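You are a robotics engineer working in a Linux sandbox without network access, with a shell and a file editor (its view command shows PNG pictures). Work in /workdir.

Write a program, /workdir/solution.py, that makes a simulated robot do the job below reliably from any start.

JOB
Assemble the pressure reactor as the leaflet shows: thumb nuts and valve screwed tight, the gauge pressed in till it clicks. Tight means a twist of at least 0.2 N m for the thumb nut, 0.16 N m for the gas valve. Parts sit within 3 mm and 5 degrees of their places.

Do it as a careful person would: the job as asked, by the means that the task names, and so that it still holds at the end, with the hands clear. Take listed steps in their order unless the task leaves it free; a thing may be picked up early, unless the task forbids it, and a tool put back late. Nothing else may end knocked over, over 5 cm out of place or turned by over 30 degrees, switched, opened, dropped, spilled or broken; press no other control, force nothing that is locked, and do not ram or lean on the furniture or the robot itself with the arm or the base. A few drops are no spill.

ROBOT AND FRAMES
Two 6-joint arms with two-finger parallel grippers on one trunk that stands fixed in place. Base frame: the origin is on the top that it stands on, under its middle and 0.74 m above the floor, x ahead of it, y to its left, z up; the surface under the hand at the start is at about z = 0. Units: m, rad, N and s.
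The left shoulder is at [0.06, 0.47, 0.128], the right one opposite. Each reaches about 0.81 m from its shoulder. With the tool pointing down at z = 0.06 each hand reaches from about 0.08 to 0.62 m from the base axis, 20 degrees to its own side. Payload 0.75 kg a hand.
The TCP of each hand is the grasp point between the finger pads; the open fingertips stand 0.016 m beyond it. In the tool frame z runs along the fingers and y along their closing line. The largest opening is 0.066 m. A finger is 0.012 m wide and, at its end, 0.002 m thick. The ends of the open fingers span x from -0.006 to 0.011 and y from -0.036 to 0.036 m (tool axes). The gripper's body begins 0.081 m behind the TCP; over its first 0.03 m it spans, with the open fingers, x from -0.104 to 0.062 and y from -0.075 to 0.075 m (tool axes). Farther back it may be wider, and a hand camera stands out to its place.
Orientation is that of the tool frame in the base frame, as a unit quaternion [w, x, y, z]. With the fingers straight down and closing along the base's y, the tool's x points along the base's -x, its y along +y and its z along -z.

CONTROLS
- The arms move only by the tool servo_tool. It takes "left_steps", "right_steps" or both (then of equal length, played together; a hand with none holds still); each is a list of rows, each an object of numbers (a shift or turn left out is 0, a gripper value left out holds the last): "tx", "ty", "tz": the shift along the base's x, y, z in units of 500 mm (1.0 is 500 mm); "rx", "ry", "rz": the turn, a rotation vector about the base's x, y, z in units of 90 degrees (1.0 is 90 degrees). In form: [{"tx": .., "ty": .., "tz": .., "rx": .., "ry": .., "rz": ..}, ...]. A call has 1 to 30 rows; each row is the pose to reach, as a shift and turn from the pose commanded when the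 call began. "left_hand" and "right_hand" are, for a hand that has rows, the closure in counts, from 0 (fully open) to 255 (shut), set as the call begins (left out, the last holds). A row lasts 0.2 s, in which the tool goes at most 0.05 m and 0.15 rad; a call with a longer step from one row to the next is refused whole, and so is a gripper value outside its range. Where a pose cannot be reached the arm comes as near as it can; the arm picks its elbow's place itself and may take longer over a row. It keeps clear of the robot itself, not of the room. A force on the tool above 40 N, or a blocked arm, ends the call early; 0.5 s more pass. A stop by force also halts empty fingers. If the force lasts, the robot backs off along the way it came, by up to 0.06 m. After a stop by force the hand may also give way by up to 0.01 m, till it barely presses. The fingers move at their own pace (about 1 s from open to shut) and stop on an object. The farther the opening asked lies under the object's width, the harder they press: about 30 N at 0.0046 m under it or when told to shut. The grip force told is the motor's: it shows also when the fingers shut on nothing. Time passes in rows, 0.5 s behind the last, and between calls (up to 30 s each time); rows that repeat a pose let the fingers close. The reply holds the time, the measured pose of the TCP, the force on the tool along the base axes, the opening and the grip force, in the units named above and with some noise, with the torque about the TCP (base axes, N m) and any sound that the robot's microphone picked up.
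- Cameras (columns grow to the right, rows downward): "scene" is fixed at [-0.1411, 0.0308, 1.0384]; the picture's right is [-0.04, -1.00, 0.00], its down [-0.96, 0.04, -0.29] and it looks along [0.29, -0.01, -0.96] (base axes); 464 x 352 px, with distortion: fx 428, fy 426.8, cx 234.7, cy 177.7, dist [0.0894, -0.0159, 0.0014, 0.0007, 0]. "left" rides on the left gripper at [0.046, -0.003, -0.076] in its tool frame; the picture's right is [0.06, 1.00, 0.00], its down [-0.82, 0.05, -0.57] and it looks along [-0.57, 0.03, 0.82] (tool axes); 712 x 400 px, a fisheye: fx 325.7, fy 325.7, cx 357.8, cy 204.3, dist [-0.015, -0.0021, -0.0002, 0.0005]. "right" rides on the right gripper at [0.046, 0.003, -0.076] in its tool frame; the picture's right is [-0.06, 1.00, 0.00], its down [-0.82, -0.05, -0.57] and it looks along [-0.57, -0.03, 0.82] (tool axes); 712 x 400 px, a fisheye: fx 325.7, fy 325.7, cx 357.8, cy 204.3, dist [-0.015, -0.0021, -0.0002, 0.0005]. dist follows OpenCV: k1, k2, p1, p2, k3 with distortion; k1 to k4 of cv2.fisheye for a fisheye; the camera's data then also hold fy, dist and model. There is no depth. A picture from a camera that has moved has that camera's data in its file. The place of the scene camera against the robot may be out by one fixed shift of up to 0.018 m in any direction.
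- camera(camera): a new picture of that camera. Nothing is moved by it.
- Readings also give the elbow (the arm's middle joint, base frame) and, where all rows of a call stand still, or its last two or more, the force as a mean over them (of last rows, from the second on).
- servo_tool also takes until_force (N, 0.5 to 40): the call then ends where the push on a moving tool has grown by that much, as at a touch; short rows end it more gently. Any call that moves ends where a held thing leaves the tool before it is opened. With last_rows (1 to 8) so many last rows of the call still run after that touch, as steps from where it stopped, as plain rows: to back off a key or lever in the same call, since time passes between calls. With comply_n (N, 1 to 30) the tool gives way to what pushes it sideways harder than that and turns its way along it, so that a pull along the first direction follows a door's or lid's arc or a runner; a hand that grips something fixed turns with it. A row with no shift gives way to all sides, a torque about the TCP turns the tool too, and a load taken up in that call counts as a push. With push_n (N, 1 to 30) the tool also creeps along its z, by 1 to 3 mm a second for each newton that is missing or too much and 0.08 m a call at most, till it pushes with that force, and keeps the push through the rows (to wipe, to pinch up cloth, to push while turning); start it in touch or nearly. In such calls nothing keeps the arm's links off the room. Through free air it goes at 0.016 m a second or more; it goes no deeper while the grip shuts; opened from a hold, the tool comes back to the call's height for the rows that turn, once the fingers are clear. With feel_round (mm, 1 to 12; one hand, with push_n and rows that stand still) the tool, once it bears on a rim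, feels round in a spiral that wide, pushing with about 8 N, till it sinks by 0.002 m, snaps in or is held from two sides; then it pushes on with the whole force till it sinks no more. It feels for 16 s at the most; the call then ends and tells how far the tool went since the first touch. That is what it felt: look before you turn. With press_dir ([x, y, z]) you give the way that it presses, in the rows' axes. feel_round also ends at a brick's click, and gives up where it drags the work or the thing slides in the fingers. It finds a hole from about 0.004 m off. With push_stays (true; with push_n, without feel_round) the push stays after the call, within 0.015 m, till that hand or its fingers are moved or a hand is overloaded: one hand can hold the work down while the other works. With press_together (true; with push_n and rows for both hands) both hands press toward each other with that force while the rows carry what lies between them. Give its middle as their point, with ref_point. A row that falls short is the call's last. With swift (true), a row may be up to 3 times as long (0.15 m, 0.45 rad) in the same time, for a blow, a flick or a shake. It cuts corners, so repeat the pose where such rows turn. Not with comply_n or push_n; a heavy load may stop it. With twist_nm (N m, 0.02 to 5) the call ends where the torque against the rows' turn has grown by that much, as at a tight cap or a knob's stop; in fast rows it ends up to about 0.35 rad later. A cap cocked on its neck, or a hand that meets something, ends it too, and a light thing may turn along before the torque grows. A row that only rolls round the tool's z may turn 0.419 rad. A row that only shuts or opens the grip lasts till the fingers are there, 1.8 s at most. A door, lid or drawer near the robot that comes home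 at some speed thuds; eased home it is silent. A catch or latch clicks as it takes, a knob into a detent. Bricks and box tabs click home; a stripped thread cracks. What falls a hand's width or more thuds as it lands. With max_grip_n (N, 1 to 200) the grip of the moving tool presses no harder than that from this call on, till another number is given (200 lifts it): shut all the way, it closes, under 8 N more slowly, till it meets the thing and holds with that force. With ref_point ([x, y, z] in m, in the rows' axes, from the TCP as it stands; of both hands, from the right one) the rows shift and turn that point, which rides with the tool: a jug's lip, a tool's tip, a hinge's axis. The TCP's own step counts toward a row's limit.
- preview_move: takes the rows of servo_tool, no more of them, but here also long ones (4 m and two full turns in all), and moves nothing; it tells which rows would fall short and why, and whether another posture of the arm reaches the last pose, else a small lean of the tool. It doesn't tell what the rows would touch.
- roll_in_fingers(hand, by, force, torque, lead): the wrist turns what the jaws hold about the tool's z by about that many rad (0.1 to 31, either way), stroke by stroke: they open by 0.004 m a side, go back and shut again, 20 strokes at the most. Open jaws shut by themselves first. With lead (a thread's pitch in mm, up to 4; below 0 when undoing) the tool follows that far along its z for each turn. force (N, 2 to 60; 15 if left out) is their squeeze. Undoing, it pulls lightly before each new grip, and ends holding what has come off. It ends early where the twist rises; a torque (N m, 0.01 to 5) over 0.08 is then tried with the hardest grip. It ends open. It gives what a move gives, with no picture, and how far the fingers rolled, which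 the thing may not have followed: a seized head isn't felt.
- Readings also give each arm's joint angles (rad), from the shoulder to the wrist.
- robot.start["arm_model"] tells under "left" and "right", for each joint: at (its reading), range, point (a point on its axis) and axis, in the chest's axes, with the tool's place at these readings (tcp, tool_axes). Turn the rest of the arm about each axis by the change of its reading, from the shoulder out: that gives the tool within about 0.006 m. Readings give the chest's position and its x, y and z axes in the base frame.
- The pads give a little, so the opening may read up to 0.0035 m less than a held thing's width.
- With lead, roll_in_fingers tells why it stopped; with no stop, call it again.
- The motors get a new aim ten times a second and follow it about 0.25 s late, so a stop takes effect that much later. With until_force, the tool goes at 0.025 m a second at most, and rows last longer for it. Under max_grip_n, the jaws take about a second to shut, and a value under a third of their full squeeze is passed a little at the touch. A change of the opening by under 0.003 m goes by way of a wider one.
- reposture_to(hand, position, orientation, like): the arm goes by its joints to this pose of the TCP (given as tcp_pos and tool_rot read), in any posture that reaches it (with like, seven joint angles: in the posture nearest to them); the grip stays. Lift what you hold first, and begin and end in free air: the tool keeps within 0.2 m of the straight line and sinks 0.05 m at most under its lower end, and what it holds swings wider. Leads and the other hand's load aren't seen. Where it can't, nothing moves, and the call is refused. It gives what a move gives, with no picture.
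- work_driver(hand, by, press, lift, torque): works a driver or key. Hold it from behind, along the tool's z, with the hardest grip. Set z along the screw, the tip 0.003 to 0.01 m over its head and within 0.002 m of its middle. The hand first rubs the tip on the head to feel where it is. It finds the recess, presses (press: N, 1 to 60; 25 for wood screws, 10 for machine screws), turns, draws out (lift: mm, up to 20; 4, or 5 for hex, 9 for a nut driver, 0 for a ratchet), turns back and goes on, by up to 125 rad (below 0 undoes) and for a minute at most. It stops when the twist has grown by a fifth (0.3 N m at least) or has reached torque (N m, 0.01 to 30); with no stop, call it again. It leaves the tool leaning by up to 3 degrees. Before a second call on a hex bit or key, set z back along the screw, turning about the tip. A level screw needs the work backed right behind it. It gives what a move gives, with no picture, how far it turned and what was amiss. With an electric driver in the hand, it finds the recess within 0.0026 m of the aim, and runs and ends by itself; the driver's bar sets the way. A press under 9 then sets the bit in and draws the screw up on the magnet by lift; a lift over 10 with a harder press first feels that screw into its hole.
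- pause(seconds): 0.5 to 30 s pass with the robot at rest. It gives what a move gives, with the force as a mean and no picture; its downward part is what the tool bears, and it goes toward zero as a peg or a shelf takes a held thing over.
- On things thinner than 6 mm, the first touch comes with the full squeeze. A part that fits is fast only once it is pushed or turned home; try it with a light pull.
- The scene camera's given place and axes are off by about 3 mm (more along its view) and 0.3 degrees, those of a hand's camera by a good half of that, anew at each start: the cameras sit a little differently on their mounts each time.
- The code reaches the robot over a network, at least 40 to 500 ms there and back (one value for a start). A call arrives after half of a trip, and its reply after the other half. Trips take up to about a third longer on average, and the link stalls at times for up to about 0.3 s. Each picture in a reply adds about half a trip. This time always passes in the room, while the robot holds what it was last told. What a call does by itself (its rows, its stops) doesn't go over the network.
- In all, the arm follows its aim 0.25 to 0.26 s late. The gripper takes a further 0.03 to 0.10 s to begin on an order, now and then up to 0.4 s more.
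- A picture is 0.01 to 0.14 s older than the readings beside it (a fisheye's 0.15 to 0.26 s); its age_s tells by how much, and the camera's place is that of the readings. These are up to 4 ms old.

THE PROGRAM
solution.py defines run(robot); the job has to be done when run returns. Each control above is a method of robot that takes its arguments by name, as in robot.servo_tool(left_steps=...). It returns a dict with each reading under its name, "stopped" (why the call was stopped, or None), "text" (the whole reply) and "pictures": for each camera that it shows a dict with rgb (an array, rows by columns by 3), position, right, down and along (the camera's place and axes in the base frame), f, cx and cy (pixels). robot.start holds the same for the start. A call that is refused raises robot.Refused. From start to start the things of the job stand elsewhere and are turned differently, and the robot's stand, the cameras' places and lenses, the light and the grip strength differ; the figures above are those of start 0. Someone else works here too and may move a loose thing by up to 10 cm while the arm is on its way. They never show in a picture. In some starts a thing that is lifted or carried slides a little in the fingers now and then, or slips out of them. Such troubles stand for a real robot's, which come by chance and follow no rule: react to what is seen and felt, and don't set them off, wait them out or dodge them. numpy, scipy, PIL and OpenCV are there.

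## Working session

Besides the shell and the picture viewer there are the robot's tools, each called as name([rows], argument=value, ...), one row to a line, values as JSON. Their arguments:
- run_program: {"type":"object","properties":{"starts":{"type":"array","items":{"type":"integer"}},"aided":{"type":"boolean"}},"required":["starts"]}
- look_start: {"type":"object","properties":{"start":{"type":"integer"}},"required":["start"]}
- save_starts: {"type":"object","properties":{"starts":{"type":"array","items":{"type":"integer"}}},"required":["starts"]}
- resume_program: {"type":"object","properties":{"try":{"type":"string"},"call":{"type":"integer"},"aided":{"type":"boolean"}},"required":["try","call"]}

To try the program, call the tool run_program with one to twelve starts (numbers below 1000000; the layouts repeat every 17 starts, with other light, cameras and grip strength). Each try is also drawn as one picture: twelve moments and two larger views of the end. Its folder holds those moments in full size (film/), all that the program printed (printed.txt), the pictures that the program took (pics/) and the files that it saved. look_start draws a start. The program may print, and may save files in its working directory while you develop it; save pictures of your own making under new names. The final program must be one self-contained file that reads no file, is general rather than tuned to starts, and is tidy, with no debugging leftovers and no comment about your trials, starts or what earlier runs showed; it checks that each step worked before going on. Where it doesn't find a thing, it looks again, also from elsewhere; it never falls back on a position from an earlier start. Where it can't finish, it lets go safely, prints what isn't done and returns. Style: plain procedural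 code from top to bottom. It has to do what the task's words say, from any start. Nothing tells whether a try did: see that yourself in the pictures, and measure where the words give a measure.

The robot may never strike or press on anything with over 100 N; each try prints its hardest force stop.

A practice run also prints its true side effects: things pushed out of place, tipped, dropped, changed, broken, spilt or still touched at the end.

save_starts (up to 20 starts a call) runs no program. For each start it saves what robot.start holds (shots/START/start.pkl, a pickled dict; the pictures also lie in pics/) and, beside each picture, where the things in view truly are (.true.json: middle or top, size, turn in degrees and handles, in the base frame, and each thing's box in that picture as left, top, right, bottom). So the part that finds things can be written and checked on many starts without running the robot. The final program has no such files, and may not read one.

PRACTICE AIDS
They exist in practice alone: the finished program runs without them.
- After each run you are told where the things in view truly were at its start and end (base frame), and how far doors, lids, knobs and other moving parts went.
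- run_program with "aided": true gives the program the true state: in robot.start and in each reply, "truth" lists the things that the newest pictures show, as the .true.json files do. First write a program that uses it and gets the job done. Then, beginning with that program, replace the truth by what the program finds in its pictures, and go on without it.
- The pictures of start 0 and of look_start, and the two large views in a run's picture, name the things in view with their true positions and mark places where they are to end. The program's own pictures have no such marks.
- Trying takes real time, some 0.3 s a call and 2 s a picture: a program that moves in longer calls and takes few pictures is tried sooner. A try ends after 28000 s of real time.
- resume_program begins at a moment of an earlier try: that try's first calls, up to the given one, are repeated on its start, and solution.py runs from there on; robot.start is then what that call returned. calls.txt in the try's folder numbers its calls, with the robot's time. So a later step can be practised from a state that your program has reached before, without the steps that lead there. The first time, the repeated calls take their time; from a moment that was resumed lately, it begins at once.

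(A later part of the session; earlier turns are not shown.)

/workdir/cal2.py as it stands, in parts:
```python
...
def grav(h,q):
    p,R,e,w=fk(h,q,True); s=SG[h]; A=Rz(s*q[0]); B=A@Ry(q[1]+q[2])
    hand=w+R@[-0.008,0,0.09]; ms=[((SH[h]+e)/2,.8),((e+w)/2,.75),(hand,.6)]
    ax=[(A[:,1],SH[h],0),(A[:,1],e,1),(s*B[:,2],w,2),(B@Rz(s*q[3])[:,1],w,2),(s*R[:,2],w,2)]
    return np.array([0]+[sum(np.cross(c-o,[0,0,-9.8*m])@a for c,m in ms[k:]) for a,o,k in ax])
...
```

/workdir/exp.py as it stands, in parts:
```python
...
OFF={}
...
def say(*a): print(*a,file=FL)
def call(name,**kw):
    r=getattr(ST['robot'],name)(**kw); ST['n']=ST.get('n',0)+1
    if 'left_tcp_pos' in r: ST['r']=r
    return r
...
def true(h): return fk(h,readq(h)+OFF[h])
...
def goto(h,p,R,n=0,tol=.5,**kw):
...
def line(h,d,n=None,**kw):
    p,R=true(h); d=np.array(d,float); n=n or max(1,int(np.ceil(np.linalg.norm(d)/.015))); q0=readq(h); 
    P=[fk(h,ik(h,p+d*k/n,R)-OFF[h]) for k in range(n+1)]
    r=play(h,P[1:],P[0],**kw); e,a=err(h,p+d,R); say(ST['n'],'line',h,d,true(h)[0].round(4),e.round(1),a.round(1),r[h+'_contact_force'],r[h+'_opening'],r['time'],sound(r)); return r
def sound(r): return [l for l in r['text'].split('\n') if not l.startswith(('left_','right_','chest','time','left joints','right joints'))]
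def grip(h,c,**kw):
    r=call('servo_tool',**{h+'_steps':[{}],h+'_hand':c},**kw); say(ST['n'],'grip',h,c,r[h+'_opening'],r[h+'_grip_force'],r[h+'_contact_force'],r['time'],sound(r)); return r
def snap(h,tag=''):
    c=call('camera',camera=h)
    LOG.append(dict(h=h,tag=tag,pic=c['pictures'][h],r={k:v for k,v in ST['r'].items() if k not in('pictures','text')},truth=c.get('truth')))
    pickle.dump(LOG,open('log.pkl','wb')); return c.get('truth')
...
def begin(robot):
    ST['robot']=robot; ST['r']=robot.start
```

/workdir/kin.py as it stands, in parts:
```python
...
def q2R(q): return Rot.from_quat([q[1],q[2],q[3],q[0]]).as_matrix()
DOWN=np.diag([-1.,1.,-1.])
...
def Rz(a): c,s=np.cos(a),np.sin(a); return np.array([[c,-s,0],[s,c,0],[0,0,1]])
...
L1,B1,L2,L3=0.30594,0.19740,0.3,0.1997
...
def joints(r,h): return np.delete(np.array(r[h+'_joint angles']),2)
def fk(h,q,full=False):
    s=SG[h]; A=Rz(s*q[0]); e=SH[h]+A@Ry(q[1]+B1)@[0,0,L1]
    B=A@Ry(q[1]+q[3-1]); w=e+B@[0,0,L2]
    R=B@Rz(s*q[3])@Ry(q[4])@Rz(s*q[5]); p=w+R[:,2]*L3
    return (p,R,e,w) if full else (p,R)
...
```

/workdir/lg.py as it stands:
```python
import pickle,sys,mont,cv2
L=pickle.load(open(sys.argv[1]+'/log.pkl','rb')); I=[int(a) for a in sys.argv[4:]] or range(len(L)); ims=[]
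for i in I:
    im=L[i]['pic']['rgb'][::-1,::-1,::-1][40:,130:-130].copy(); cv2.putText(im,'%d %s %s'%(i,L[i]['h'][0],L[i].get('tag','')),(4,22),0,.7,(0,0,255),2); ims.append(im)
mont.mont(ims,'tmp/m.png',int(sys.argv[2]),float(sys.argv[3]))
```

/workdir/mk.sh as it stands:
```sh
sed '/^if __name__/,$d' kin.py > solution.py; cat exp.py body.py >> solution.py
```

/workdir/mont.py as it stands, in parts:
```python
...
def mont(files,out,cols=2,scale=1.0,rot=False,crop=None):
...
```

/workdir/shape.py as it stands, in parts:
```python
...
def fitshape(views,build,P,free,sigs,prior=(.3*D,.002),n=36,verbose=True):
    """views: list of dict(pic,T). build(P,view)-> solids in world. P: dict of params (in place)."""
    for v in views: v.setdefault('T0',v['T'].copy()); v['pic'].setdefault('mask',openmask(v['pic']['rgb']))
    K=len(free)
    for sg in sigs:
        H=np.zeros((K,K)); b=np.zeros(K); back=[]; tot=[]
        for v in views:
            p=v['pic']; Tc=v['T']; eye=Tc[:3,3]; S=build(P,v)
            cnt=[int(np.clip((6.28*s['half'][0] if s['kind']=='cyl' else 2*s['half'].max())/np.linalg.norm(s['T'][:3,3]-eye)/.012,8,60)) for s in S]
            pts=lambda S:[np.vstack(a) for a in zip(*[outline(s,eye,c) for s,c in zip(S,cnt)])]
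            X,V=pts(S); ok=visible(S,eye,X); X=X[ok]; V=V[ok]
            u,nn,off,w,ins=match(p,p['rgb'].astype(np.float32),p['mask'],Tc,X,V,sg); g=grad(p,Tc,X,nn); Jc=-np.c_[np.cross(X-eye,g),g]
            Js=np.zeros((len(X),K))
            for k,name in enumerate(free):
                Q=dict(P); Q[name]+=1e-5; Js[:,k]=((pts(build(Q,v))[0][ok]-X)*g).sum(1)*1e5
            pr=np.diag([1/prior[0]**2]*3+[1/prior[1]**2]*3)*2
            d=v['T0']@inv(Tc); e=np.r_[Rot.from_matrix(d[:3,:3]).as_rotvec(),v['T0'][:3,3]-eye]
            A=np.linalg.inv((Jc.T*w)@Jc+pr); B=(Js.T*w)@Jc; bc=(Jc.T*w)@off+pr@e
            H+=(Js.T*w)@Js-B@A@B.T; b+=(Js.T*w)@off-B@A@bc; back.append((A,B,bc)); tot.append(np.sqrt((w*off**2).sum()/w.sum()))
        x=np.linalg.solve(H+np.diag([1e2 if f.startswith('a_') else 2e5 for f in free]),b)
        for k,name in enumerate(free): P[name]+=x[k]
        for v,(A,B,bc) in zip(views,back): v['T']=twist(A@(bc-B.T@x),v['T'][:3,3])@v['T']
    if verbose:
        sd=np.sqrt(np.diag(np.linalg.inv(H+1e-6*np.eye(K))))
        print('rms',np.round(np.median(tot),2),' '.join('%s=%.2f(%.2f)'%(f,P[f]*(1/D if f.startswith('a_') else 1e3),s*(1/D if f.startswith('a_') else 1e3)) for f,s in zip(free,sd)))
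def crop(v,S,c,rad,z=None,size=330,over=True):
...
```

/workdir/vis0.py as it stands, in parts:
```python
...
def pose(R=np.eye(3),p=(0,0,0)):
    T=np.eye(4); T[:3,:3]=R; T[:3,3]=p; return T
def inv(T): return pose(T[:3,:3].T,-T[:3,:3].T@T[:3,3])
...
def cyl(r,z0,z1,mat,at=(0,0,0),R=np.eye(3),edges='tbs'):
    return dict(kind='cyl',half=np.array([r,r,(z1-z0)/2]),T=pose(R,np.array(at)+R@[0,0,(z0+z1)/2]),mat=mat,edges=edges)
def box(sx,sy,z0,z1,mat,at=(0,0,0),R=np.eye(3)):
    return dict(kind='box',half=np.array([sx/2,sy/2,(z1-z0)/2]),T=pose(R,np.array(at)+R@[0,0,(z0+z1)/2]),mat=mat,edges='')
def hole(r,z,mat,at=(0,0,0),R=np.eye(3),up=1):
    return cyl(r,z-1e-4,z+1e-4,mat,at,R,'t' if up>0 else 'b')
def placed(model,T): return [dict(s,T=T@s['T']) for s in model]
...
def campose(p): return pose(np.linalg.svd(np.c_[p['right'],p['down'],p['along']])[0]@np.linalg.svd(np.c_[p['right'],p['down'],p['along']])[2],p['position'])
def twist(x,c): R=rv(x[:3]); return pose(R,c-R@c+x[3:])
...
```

```bash
cd /workdir; grep -v away runs/006_start4/log.txt
```

```text
far [ 0.2   0.77 -1.74 -0.04  1.39 -0.04] [0.5 1.6 6. ] [1.5, 2.7, 2.3] 4.3
far [-0.03 -1.19  0.55 -0.27 -0.3  -0.04] [-0.3  2.9  6.1] [1.3, -0.4, 2.4] 5.8
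step+1 [ 0.15 -1.05  1.13 -0.55 -0.65  0.14] [-0.8  3.   2. ] [-0.7, 3.5, -1.0] 6.8
step+1 [ 0.17 -1.2   1.31 -0.7  -0.77  0.17] [-0.6  3.6  2.2] [-1.6, 4.5, -2.4] 7.7
step+1 [ 0.06 -0.9   1.   -0.61 -0.33  0.19] [-0.2  3.8  1.6] [-2.2, 5.5, -1.8] 8.6
step+1 [-0.1  -0.87  0.96 -0.24 -0.4   0.08] [-0.   3.4  1.6] [-3.1, 4.6, -2.9] 9.5
step+1 [-0.12 -0.96  1.13 -0.49 -0.63  0.06] [1.  3.8 1.4] [-2.8, 4.3, -2.4] 10.3
step+1 [ 0.02 -0.72  0.8  -0.63 -0.38  0.1 ] [0.8 3.  1.3] [-2.3, 5.9, -3.5] 11.2
step+1 [ 0.05 -0.86  0.87 -0.61 -0.47  0.15] [0.5 3.  2. ] [-1.6, 3.2, -2.0] 12.4
step+1 [-0.12 -0.73  0.75 -0.45 -0.17  0.03] [0.9 3.7 1.6] [-2.7, 4.9, -3.0] 13.3
step+1 [ 0.04 -0.92  0.82 -0.73 -0.36  0.31] [0.7 3.4 2.7] [-1.5, 1.6, -0.6] 14.2
step+1 [ 0.07 -0.68  0.71 -0.6  -0.08 -0.08] [0.1 3.4 1.5] [-2.8, 5.1, -2.8] 15.2
step-1 [ 0.27 -0.29  0.24 -0.31  0.3   0.12] [-1.9  1.6  1. ] [-2.3, 3.1, -2.5] 16.0
step-1 [ 0.31 -0.08  0.13 -0.12  0.2   0.26] [-2.3  0.3 -0.1] [-0.1, -1.3, 0.6] 16.9
step-1 [ 0.25  0.24 -0.27  0.01  0.4   0.19] [-1.8 -0.7 -0.3] [-0.4, 0.1, -0.5] 17.8
step-1 [ 0.22  0.49  0.17  0.03 -0.24 -0.01] [-1.1 -1.7 -4.6] [2.4, -4.5, 1.4] 18.7
step-1 [ 0.26  0.82  0.36 -0.04 -0.25  0.  ] [-1.2 -1.6 -8.1] [1.6, -5.1, 1.9] 19.6
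step-1 [ 0.34  1.11  0.1  -0.31 -0.14  0.16] [-0.5 -2.3 -9. ] [2.2, -5.0, 1.5] 20.6
step-1 [ 0.2   1.3  -0.04 -0.02  0.11  0.36] [-0.5 -2.2 -9.7] [3.0, -6.1, 1.9] 21.4
step-1 [ 0.21  1.26  0.01 -0.14  0.19  0.35] [-0.4 -1.5 -9.6] [3.0, -4.7, 0.5] 22.3
step-1 [ 0.28  1.18  0.11 -0.04  0.11  0.53] [-1.3 -1.9 -9.5] [2.7, -6.4, 1.9] 23.2
step-1 [ 0.39  1.27 -0.16 -0.3   0.16  0.61] [-0.8 -2.6 -8.8] [3.1, -4.1, 2.1] 24.1
step-1 [ 0.14  1.25 -0.14 -0.1   0.15  0.23] [ 0.3 -2.  -8.7] [3.0, -5.9, 2.3] 25.0
step-1 [ 0.32  1.46 -0.31 -0.26  0.29  0.4 ] [-0.2 -2.7 -9.4] [2.9, -4.8, 3.0] 26.0
hold [ 0.2   1.3  -0.1  -0.2   0.13  0.28] [ 0.2 -2.  -9.3] [2.7, -5.1, 1.9] 28.7
hold [ 0.18  1.22 -0.01 -0.21  0.12  0.26] [ 0.2 -1.6 -9.2] [1.9, -4.3, 0.1] 31.4
hold [ 0.15  1.06  0.2  -0.15 -0.02  0.23] [ 0.  -1.2 -9. ] [2.1, -4.3, 0.3] 34.1
slow+1 [-0.07 -0.95  0.96 -0.34 -0.36  0.08] [0.1 3.7 2.2] [-1.9, 4.6, -1.9] 36.8
slow-1 [ 0.4   1.3  -0.17 -0.2   0.21  0.36] [-1.1 -2.7 -8.9] [3.4, -4.8, 1.5] 39.5
back [-0.19 -1.28  1.69 -0.37 -0.22  0.14] [-0.9  7.2  0.8] [-1.7, 4.0, -2.1] 41.6
dither 1 10 1.0 [ 0.16 -0.63  0.5  -0.46  0.   -0.1 ] [-0.9  2.5  2.1] [-2.7, 1.7, -1.4] 44.5
back [-0.25  1.62 -0.85  0.07  0.06  0.44] [ 3.9 -3.6 -7.9] [2.9, -5.2, 2.1] 46.3
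dither 1 20 1.0 [ 0.21  0.64  0.49 -0.35 -0.02  0.08] [-0.6  0.3 -7.4] [0.0, -0.7, -1.3] 51.0
back [ 0.38 -1.09  0.75 -0.62  0.52 -0.23] [-3.5  4.9  4.3] [-2.1, 3.7, -2.4] 52.9
dither 2 20 1.0 [ 0.23  0.29  0.27 -0.38  0.14  0.44] [-0.8  0.6 -3.6] [-0.9, 1.6, -1.8] 57.6
back [ 0.19 -1.42  1.81 -0.47 -0.25  0.62] [-3.3  6.4  1.2] [-2.4, 4.8, -1.7] 59.4
dither 1 10 1.5 [ 0.15 -0.15  0.55 -0.18  0.16  0.03] [-1.7  2.  -1.7] [-0.3, 0.5, -0.5] 62.3
back [-0.28 -0.55  0.76 -0.55  0.27  0.37] [1.6 5.6 0.6] [-3.2, 4.9, -1.9] 64.3
dither 1 10 1.0 [ 0.08  0.28  0.75 -0.42 -0.08 -0.06] [-0.2  1.9 -6.2] [0.7, -0.9, 0.9] 67.2
back [-0.22  1.6   0.4   0.09 -1.01  0.12] [  3.4  -2.7 -15.4] [3.2, -6.1, 1.1] 69.0
dither 1 20 1.0 [ 0.13  1.04  0.73 -0.2  -0.29  0.12] [ -0.4  -0.1 -12.4] [-1.1, 0.9, -1.7] 73.7
back [ 0.34 -0.75  1.13 -0.59 -0.06 -0.39] [-2.8  3.3  0.3] [-2.9, 4.6, -2.7] 75.5
dither 2 20 1.0 [ 0.1   0.28  0.44 -0.19 -0.17 -0.25] [-0.4  0.3 -4.6] [1.0, -1.1, -0.5] 80.2
back [ 0.21 -1.43  2.05 -0.58 -0.29  0.98] [-3.4  6.4  1.1] [-2.7, 4.9, -1.6] 82.0
dither 1 10 1.5 [-0.04 -0.11  0.41 -0.34 -0.63  0.05] [ 1.7  0.1 -1.2] [1.9, -3.0, 2.0] 84.9
back [ 0.11 -1.46  1.03 -0.69  0.73  0.64] [-2.2  8.1  2.5] [-0.8, 2.8, -0.7] 89.9
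dither 1 10 1.0 [ 0.43 -0.91  0.38 -0.48  0.43  0.45] [-2.3  3.   2.9] [-0.3, 0.6, -0.2] 92.8
back [ 0.19  0.48 -0.23  0.05 -0.1   0.75] [-0.3 -2.  -1.4] [1.1, -4.4, -0.1] 94.6
dither 1 20 1.0 [ 0.34 -0.43  0.5  -0.43  0.24  0.23] [-1.9  2.9 -0.2] [-0.3, 1.0, -1.2] 99.3
back [ 0.69 -1.34  0.79 -0.69  0.6   0.19] [-4.1  5.2  3.1] [-1.7, 2.6, -0.7] 101.3
dither 2 20 1.0 [ 0.19 -0.74  0.41 -0.32  0.42  0.28] [-1.7  3.4  1.8] [-0.4, -0.4, -0.7] 106.0
back [ 0.4  -1.52  0.76 -0.8   0.76  0.96] [-2.7  6.5  4.2] [-1.1, 2.0, -0.6] 107.8
dither 1 10 1.5 [ 0.6  -0.42  0.54 -0.43  0.18  0.6 ] [-3.1  2.3 -0.5] [0.2, -1.1, -0.9] 110.7
```

```bash
cd /workdir
python3 - <<'EOF'
s=open('/workdir/shape.py').read()
s=s.replace("""            d=v['T0']@inv(Tc); e=np.r_[Rot.from_matrix(d[:3,:3]).as_rotvec(),v['T0'][:3,3]-eye]
            A=np.linalg.inv((Jc.T*w)@Jc+pr); B=(Js.T*w)@Jc; bc=(Jc.T*w)@off+pr@e
            H+=(Js.T*w)@Js-B@A@B.T; b+=(Js.T*w)@off-B@A@bc;""","""            def ee(Q):
                T0=calib(Q,v) if 'q' in v else v['T0']; return np.r_[Rot.from_matrix((T0@inv(Tc))[:3,:3]).as_rotvec(),T0[:3,3]-eye]
            e=ee(P); Je=np.zeros((6,K))
            for k,name in enumerate(free):
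                if name.startswith(('a_l','a_r','left','right')): Q=dict(P); Q[name]+=1e-5; Je[:,k]=(ee(Q)-e)*1e5
            v['e']=e
            A=np.linalg.inv((Jc.T*w)@Jc+pr); B=(Js.T*w)@Jc-Je.T@pr; bc=(Jc.T*w)@off+pr@e
            H+=(Js.T*w)@Js+Je.T@pr@Je-B@A@B.T; b+=(Js.T*w)@off-Je.T@pr@e-B@A@bc;""")
s=s.replace("""                Q=dict(P); Q[name]+=1e-5; Js[:,k]""","""                if name.startswith(('a_l','a_r','left','right')): continue
                Q=dict(P); Q[name]+=1e-5; Js[:,k]""")
s=s.replace("""        x=np.linalg.solve(H+""","""        for k,name in enumerate(free):
            if name.startswith(('a_leftc','a_rightc')): H[k,k]+=2/(.17*D)**2; b[k]-=2*P[name]/(.17*D)**2
            if name.startswith(('a_leftg','a_rightg')): H[k,k]+=2/(1*D)**2; b[k]-=2*P[name]/(1*D)**2
        x=np.linalg.solve(H+""")
s+='''
from cal2 import grav
def calib(P,v):
    h=v['h']; q=v['q']; dq=np.array([P['a_%s%d'%(h,i)] for i in range(6)])+v['g']*[0,P['a_%sg1'%h],P['a_%sg2'%h],P['a_%sg3'%h],P['a_%sg4'%h],0]
    return pose(*fk(h,q+dq)[::-1])@inv(pose(*fk(h,q)[::-1]))@v['Tr']@twist(np.array([P['a_%sc%d'%(h,i)] for i in range(3)]+[P['%sc%d'%(h,i)] for i in range(3)]),np.zeros(3))
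def calpar(off):
    P={}
    for h in off:
        for i in range(6): P['a_%s%d'%(h,i)]=off[h][i]*D
        for i in range(3): P['a_%sc%d'%(h,i)]=0; P['%sc%d'%(h,i)]=0
        for i in range(1,5): P['a_%sg%d'%(h,i)]=0
    return P
def mkview(e,P,T=None):
    h=e['h']; v=dict(pic=e['pic'],h=h,q=joints(e['r'],h),Tr=campose(e['pic']),tag=e.get('tag'),truth=e.get('truth'),r=e['r']); v['g']=grav(h,v['q']); v['T']=calib(P,v) if T is None else T; return v
'''
open('/workdir/shape.py','w').write(s)
EOF
cat > tmp/a.py <<'EOF'
import sys; sys.path.insert(0,'/workdir')
from shape import *
import cal1
L=pickle.load(open('runs/003_start4/log.pkl','rb')); O=pickle.load(open('tmp/cal4.pkl','rb')); L2=pickle.load(open('runs/005_start4/log.pkl','rb'))
P=calpar(dict(left=[0.6,0.3,-0.2,-1.2,0,-2],right=[.2,.2,-.6,-.3,.6,3.3]))
views=[mkview(e,P,o[0]) for e,o in list(zip(L,O))[::2]]+[mkview(L2[i],P) for i in (0,1,2)]
P.update(x=.285,y=.09,a_y=0,pw=.13,pz=.01,br=.043,bz=.085,nr=.035,fr=.052,f0=.1,f1=.112,ir=.023,sd=.0293,sr=.004,sz=.14,
 hx=.275,hy=.284,a_h=-84*D,hr=.052,h0=.02,h1=.03,kr=.0253,k1=.042,hd=.0293,hh=.0043,tr=.004,t1=.062,gx=.165,gy=.272,gr=.029,gi=.0235,g0=.026,g1=.032,
 b1x=.265,b1y=-.11,a_b1=-90*D,b2x=.23,b2y=.279,a_b2=-84*D,bw=.13,bl=.22,bt=.012,b0=.002,Lx=.379,Ly=.097,Lr=.022,Li=.0185,Lh=.091)
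def build(P,v):
    g=type('g',(),P)
    R=[box(g.pw,g.pw,0,g.pz,'b'),cyl(g.br,g.pz,g.bz,'b'),cyl(g.nr,g.bz,g.f0,'k',edges='s'),cyl(g.fr,g.f0,g.f1,'s'),hole(g.ir,g.f1,'k')]+[cyl(g.sr,g.f1,g.sz,'s',(a*g.sd,b*g.sd,0),edges='ts') for a in(-1,1) for b in(-1,1)]
    Hd=[cyl(g.hr,g.h0,g.h1,'s'),cyl(g.kr,g.h1,g.k1,'s'),cyl(g.tr,g.k1,g.t1,'s',edges='ts')]+[hole(g.hh,g.h1,'k',(a*g.hd,b*g.hd,0)) for a in(-1,1) for b in(-1,1)]
    G=[cyl(g.gr,g.g0,g.g1,'r'),hole(g.gi,g.g1,'k')]
    B=[box(g.bw,g.bl,g.b0,g.bt,'w',(g.b1x,g.b1y,0),Rz(g.a_b1)),box(g.bw,g.bl,g.b0,g.bt,'w',(g.b2x,g.b2y,0),Rz(g.a_b2)),cyl(g.Lr,0,g.Lh,'w',(g.Lx,g.Ly,0),edges='ts'),hole(g.Li,g.Lh,'k',(g.Lx,g.Ly,0))]
    return B+placed(R,pose(Rz(g.a_y),[g.x,g.y,0]))+placed(Hd,pose(Rz(g.a_h),[g.hx,g.hy,0]))+placed(G,pose(p=[g.gx,g.gy,0]))
fitshape(views,build,P,list(P),[5,3,3,2,2,1.5,1.2,1,1],prior=(.15*D,.0007))
pickle.dump((views,P),open('tmp/sh4.pkl','wb'))
E=np.array([v['e'] for v in views]); print((E[:,:3]/D).std(0),E[:,3:].std(0)*1e3)
S=build(P,0); c=[P['x'],P['y'],.09]
mont.mont([crop(v,S,c,.08,size=500) for v in views[-3:-1]]+[crop(views[-1],S,[P['hx'],P['hy'],.04],.07,size=500)],'tmp/m.png',3)
for i in range(0,17,2):
    s=pickle.load(open(f'shots/{i}/start.pkl','rb')); p=s['pictures']['left']; C=inv(pose(q2R(s['left_tool_rot']),s['left_tcp_pos']))@campose(p); print(i,C[:3,3].round(4),C[:3,2].round(3),p['f'],p['cx'],p['cy'],p['dist'])
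EOF
time python3 tmp/a.py
```

```text
rms 0.46 a_left0=0.15(0.10) a_left1=0.21(0.18) a_left2=-2.99(1.46) a_left3=-1.04(0.05) a_left4=-0.11(0.23) a_left5=-2.29(0.18) a_leftc0=-0.01(0.05) leftc0=-0.20(0.30) a_leftc1=0.11(0.08) leftc1=1.71(0.73) a_leftc2=0.08(0.10) leftc2=1.18(1.04) a_leftg1=0.05(0.03) a_leftg2=0.98(0.49) a_leftg3=-0.02(0.62) a_leftg4=-0.10(0.59) a_right0=0.03(0.09) a_right1=0.50(0.20) a_right2=-0.51(0.73) a_right3=-0.32(0.09) a_right4=0.44(0.09) a_right5=3.09(0.15) a_rightc0=-0.04(0.08) rightc0=-0.82(0.71) a_rightc1=0.10(0.09) rightc1=0.32(0.40) a_rightc2=0.07(0.11) rightc2=0.39(0.51) a_rightg1=-0.02(0.03) a_rightg2=-0.04(0.26) a_rightg3=0.61(0.53) a_rightg4=0.11(0.35) x=286.88(0.71) y=90.55(0.41) a_y=0.10(0.08) pw=130.07(0.19) pz=8.08(0.19) br=43.90(0.07) bz=79.45(0.21) nr=30.88(0.10) fr=51.87(0.08) f0=97.24(0.22) f1=110.27(0.22) ir=22.49(0.06) sd=28.87(0.05) sr=3.00(0.03) sz=137.94(0.25) hx=276.31(0.80) hy=284.88(0.42) a_h=-84.06(0.23) hr=51.94(0.09) h0=18.87(0.39) h1=27.20(0.23) kr=24.01(0.06) k1=42.81(0.27) hd=29.11(0.12) hh=4.28(0.11) tr=2.64(0.13) t1=56.73(0.36) gx=166.42(0.75) gy=273.39(0.45) gr=28.96(0.06) gi=20.56(0.11) g0=24.99(0.31) g1=29.79(0.22) b1x=267.11(0.70) b1y=-110.03(0.56) a_b1=-89.84(0.08) b2x=231.34(0.78) b2y=280.18(0.43) a_b2=-83.96(0.08) bw=129.17(0.19) bl=219.45(0.30) bt=9.97(0.18) b0=9.10(0.20) Lx=381.24(0.77) Ly=97.75(0.45) Lr=21.99(0.05) Li=17.88(0.06) Lh=89.23(0.21)
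[0.04920365 0.07794232 0.05454725] [0.23566583 0.28737248 0.31199928]
0 [ 0.0463 -0.0029 -0.0761] [-0.574  0.036  0.818] 325.7 357.8 204.3 [-0.015  -0.0021 -0.0002  0.0005]
2 [ 0.0459 -0.0023 -0.0762] [-0.572  0.034  0.82 ] 325.7 357.8 204.3 [-0.015  -0.0021 -0.0002  0.0005]
4 [ 0.0472 -0.0027 -0.0761] [-0.576  0.038  0.817] 325.7 357.8 204.3 [-0.015  -0.0021 -0.0002  0.0005]
6 [ 0.0463 -0.0022 -0.0762] [-0.575  0.032  0.818] 325.7 357.8 204.3 [-0.015  -0.0021 -0.0002  0.0005]
8 [ 0.0464 -0.0019 -0.0761] [-0.575  0.036  0.817] 325.7 357.8 204.3 [-0.015  -0.0021 -0.0002  0.0005]
10 [ 0.0462 -0.0026 -0.0762] [-0.573  0.033  0.819] 325.7 357.8 204.3 [-0.015  -0.0021 -0.0002  0.0005]
12 [ 0.0463 -0.0029 -0.076 ] [-0.575  0.033  0.818] 325.7 357.8 204.3 [-0.015  -0.0021 -0.0002  0.0005]
14 [ 0.0458 -0.0031 -0.0761] [-0.574  0.035  0.818] 325.7 357.8 204.3 [-0.015  -0.0021 -0.0002  0.0005]
16 [ 0.0467 -0.0029 -0.0761] [-0.575  0.033  0.817] 325.7 357.8 204.3 [-0.015  -0.0021 -0.0002  0.0005]
real	1m21.167s
user	1m36.772s
sys	0m0.567s
```

View /workdir/tmp/m.png

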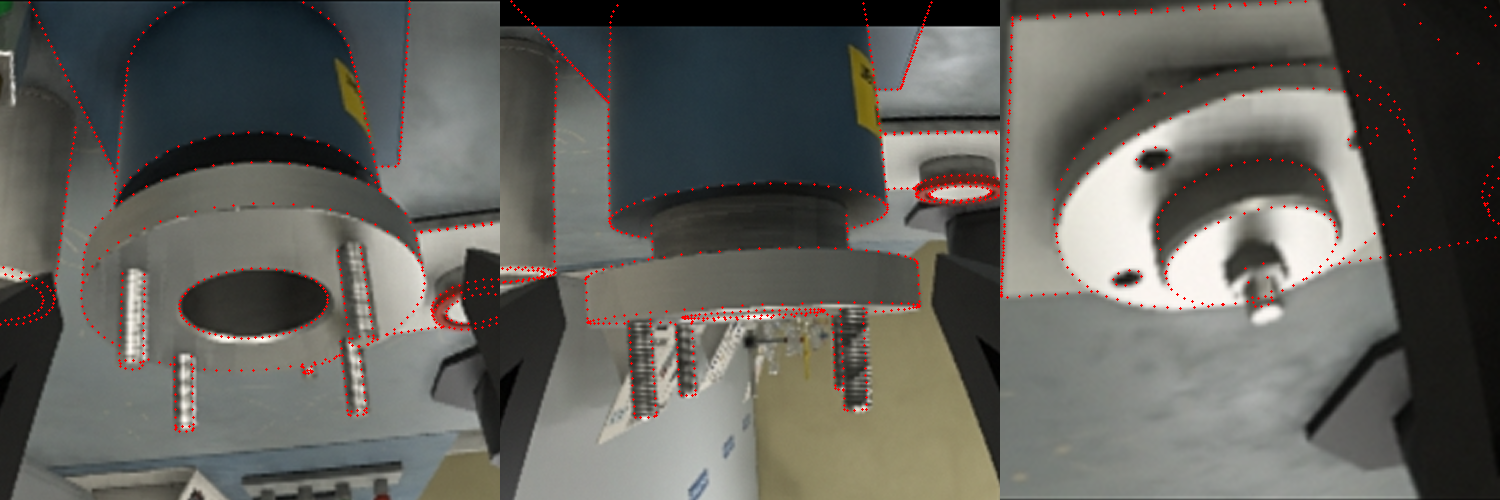

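```bash
cd /workdir
sed -n 28,33p runs/005_start4/calls.txt
cat >> exp.py <<'EOF'
C=np.array([.285,.09,0]); Z=np.array([0,0,1.])
def feel(h,push=10,mm=4,**kw):
    a=true(h)[0]; t=ST['r']['time']; r=call('servo_tool',**{h+'_steps':[{}]},push_n=push,feel_round=mm,**kw); say(ST['n'],'feel',((true(h)[0]-a)*1e3).round(1),true(h)[0].round(4),r[h+'_contact_force'],round(r['time']-t,1),sound(r)); return r
def push(h,f=10,n=5,**kw):
    a=true(h)[0]; t=ST['r']['time']; r=call('servo_tool',**{h+'_steps':[{}]*n},push_n=f,**kw); say(ST['n'],'push',((true(h)[0]-a)*1e3).round(1),true(h)[0].round(4),r[h+'_contact_force'],round(r['time']-t,1),sound(r)); return r
def other(h): return 'left' if h=='right' else 'right'
def see(h,name,near=None):
    tr=snap(h,name); T=[t for t in tr if t['name']==name]
    if not T: say('   unseen',name); return None
    t=min(T,key=lambda t:np.linalg.norm(np.array(t['centre'])-(C+Z*.15 if near is None else near))); say('   truth',name,t['centre'],t['yaw'],t['tilt']); return np.array(t['centre'])
def centre(h,name,xy,z,R):
    c=see(other(h),name); p=true(h)[0]; p=p+np.r_[xy[:2]-c[:2],z-c[2]]; goto(h,p,R,n=3); snap(h,name+' over'); see(other(h),name)
EOF
cat > body.py <<'EOF'
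OFF.update(left=np.array([0.6,0.3,-0.2,-1.2,0.,-2.])*D,right=np.array([0.2,0.2,-0.6,-0.3,0.6,3.3])*D)
def run(robot):
    begin(robot); h='left'; Y=Rz(90*D)@DOWN
    call('pause',seconds=.5)
    line(h,[0,0,-.02],until_force=5); see('right','white liner')
    feel(h,10,4); see('right','white liner')
    push(h,8,25); see('right','white liner')
    push(h,8,10); c=see('right','white liner'); snap(h,'liner in')
    if c[2]>.1: return
    grip(h,60); line(h,[0,0,.06]);snap(h,'liner in'); see('right','white liner'); grip(h,0)
    Y=DOWN
    goto(h,[.2,.25,.2],Y); goto(h,[.057,.295,.1],Y); goto(h,[.057,.295,.05],Y,n=2)
    goto(h,[.057,.295,.024],Y,n=3); grip(h,255,max_grip_n=20); line(h,[0,0,.16])
    goto(h,C+Z*.2,Y); centre(h,'liner lid',C,.15,Y)
    line(h,[0,0,-.03],until_force=5); see('right','liner lid')
    feel(h,10,4); see('right','liner lid')
    grip(h,60); line(h,[0,0,.06]);snap(h,'lid on'); see('right','liner lid'); grip(h,0)
    goto(h,[.2,.25,.2],Y); goto(h,[.165,.272,.1],Y); goto(h,[.165,.272,.06],Y,n=2); snap(h,'gasket')
    goto(h,[.165,.272,.040],Y,n=3); snap(h,'gasket'); grip(h,255,max_grip_n=20); line(h,[0,0,.15]); snap(h,'gasket held')
    goto(h,C+Z*.2,Y); centre(h,'red gasket',C,.15,Y)
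EOF
sh mk.sh
```

```text
28 33.1 s servo_tool
29 34.0 s servo_tool
30 34.9 s servo_tool
31 35.1 s camera
32 35.4 s camera
33 36.4 s servo_tool
```

resume_program(try="005_start4", call=30, aided=true)

```text
start 4: the program ran to its end; ended at 64 s after 10 calls; force stops 0; side effects: pr liner is still touched; picture: runs/007_start4/film.png
truly, at the start (base frame, m): white liner middle [0.379, 0.097, 0.046], turned -11.0 degrees; liner lid middle [0.057, 0.295, 0.008], turned 80.0 degrees; red gasket middle [0.165, 0.272, 0.029], turned -84.0 degrees; reactor head middle [0.275, 0.284, 0.041], turned -84.0 degrees; thumb nut middle [0.187, -0.017, 0.016], turned -78.0 degrees; thumb nut middle [0.1, -0.01, 0.016], turned 83.0 degrees; thumb nut middle [0.344, -0.221, 0.016], turned -156.0 degrees; thumb nut middle [0.2, -0.084, 0.028], turned -131.0 degrees; gas valve middle [0.36, 0.028, 0.03], turned -113.0 degrees; pressure gauge middle [0.159, 0.083, 0.038], turned -10.0 degrees; parts board middle [0.265, -0.11, 0.012], turned -90.0 degrees; parts board middle [0.23, 0.279, 0.016], turned -84.0 degrees; leaflet middle [0.522, 0.004, 0.133], turned -90.0 degrees; yellow sample tube middle [0.257, -0.415, 0.101], turned -90.0 degrees; green sample tube middle [0.309, -0.415, 0.101], turned -90.0 degrees; red sample tube middle [0.361, -0.415, 0.101], turned -90.0 degrees
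truly, at the end (base frame, m): white liner middle [0.285, 0.088, 0.156], turned -12.0 degrees; liner lid middle [0.057, 0.295, 0.008], turned 80.0 degrees; red gasket middle [0.165, 0.272, 0.029], turned -84.0 degrees; reactor head middle [0.275, 0.284, 0.041], turned -84.0 degrees; thumb nut middle [0.187, -0.017, 0.016], turned -78.0 degrees; thumb nut middle [0.1, -0.01, 0.016], turned 83.0 degrees; thumb nut middle [0.344, -0.221, 0.016], turned -156.0 degrees; thumb nut middle [0.2, -0.084, 0.028], turned -131.0 degrees; gas valve middle [0.36, 0.028, 0.03], turned -113.0 degrees; pressure gauge middle [0.159, 0.083, 0.038], turned -10.0 degrees; parts board middle [0.265, -0.11, 0.012], turned -90.0 degrees; leaflet middle [0.522, 0.004, 0.133], turned -90.0 degrees; parts board middle [0.23, 0.279, 0.016], turned -84.0 degrees
```

```bash
cd /workdir; R=$(ls -d runs/* | tail -1); echo $R; cut -c1-420 $R/log.txt; python3 lg.py $R 5 0.7
```

```text
runs/007_start4
STOP stopped in row 2 (left hand): the force on the tool changed by as much as was asked; the commanded pose now lies on the row's line, as far along as the tool got
2 line left [ 0.    0.   -0.02] [0.2869 0.0887 0.2063] [ 1.5 -1.  11.5] [-0.7 -0.4  0. ] [-0.9, 1.6, -1.8] 0.0427 36.9 ["stopped in row 2 (left hand): the force on the tool changed by as much as was asked; the commanded pose now lies on the row's line, as far along as the tool got"]
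   truth white liner [0.287, 0.085, 0.157] -12.0 1
4 feel [-2.5  3.7 -5.5] [0.2844 0.0925 0.2009] [1.0, 2.1, 16.3] 17.6 ['the left tool went since the first touch: [-0.0023, 0.0036, -0.0053]']
   truth white liner [0.285, 0.088, 0.156] -12.0 4
6 push [ 0.1 -0.2 -0.3] [0.2845 0.0923 0.2005] [-0.5, 3.8, 4.6] 6.0 []
   truth white liner [0.285, 0.088, 0.156] -12.0 4
8 push [-0.1  0.2 -0.1] [0.2844 0.0925 0.2005] [2.1, 1.9, 17.2] 3.0 []
   truth white liner [0.285, 0.088, 0.156] -12.0 4
```

View /workdir/tmp/m.png

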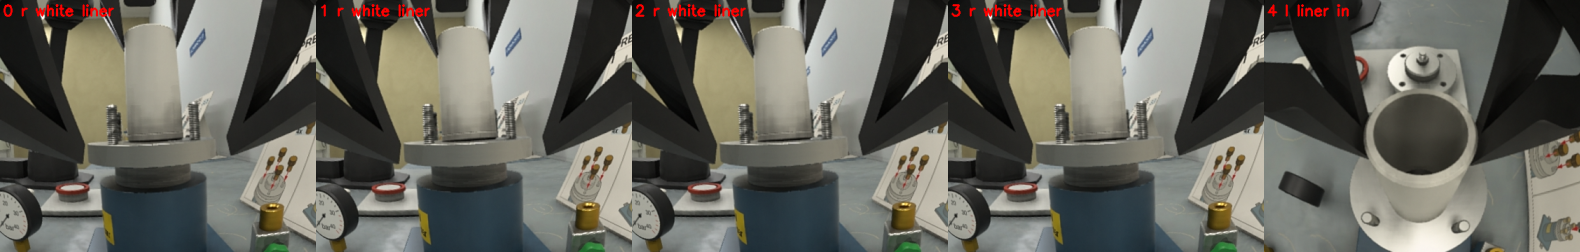

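```bash
cd /workdir; ls; wc -l *.py; cat kin.py; cat mk.sh
```

```text
body.py
boxfit.py
cal1.py
cal2.py
exp.py
kin.py
lg.py
mk.sh
mont.py
pics
runs
shape.py
shots
solution.py
start0
tmp
vis0.py
   20 body.py
   25 boxfit.py
   32 cal1.py
   32 cal2.py
   74 exp.py
   37 kin.py
    5 lg.py
   18 mont.py
   59 shape.py
  122 solution.py
   98 vis0.py
  522 total
import numpy as np
from scipy.spatial.transform import Rotation as Rot
def q2R(q): return Rot.from_quat([q[1],q[2],q[3],q[0]]).as_matrix()
DOWN=np.diag([-1.,1.,-1.])
def rv(v): return Rot.from_rotvec(v).as_matrix()
def Rx(a): c,s=np.cos(a),np.sin(a); return np.array([[1,0,0],[0,c,-s],[0,s,c]])
def Ry(a): c,s=np.cos(a),np.sin(a); return np.array([[c,0,s],[0,1,0],[-s,0,c]])
def Rz(a): c,s=np.cos(a),np.sin(a); return np.array([[c,-s,0],[s,c,0],[0,0,1]])
D=np.pi/180
SH={'left':np.array([0.06,0.47,0.128]),'right':np.array([0.06,-0.47,0.128])}
SG={'left':-1,'right':1}
L1,B1,L2,L3=0.30594,0.19740,0.3,0.1997
LO=np.array([-3.054,-1.815,0.035,-3.054,-1.8326,-3.054]); HI=np.array([3.054,1.2217,3.1067,3.054,2.199,3.054])
def joints(r,h): return np.delete(np.array(r[h+'_joint angles']),2)
def fk(h,q,full=False):
    s=SG[h]; A=Rz(s*q[0]); e=SH[h]+A@Ry(q[1]+B1)@[0,0,L1]
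    B=A@Ry(q[1]+q[3-1]); w=e+B@[0,0,L2]
    R=B@Rz(s*q[3])@Ry(q[4])@Rz(s*q[5]); p=w+R[:,2]*L3
    return (p,R,e,w) if full else (p,R)
def ik(h,p,R):
    s=SG[h]; w=p-R[:,2]*L3-SH[h]; az=np.arctan2(w[1],w[0]); r=np.hypot(w[0],w[1]); d=np.hypot(r,w[2])
    c=(d*d-L1*L1-L2*L2)/(2*L1*L2)
    if abs(c)>1: return None
    b=np.arccos(c); a=np.arctan2(r,w[2])-np.arctan2(L2*np.sin(b),L1+L2*c)
    M=(Rz(az)@Ry(a+b)).T@R
    q4=np.arctan2(M[1,2],M[0,2]); q5=np.arccos(np.clip(M[2,2],-1,1)); q6=np.arctan2(M[2,1],-M[2,0])
    if abs(q4)>np.pi/2+0.6: q4-=np.sign(q4)*np.pi; q5=-q5; q6-=np.sign(q6)*np.pi
    return np.array([s*az,a-B1,b+B1,s*q4,q5,s*q6])
if __name__=='__main__':
    import pickle
    for i in range(0,17,3):
        s=pickle.load(open(f'shots/{i}/start.pkl','rb'))
        for h in SH:
            q=joints(s,h); p,R=fk(h,q); Rt=q2R(s[h+'_tool_rot'])
            print(i,h,((p-s[h+'_tcp_pos'])*1e3).round(1),(Rot.from_matrix(R@Rt.T).as_rotvec()/D).round(2),(ik(h,np.array(s[h+'_tcp_pos']),Rt)-q).round(3))
    for h,q,p,r in [('left',[0.749, -0.332,1.833, -0.016, 1.656, 2.307],[0.2489, 0.2988, 0.2523],[0.007, -0.703, 0.711, 0.009])]:
        P,R=fk(h,q); print(P-p,Rot.from_matrix(R@q2R(r).T).as_rotvec()/D)
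sed '/^if __name__/,$d' kin.py > solution.py; cat exp.py body.py >> solution.py
```

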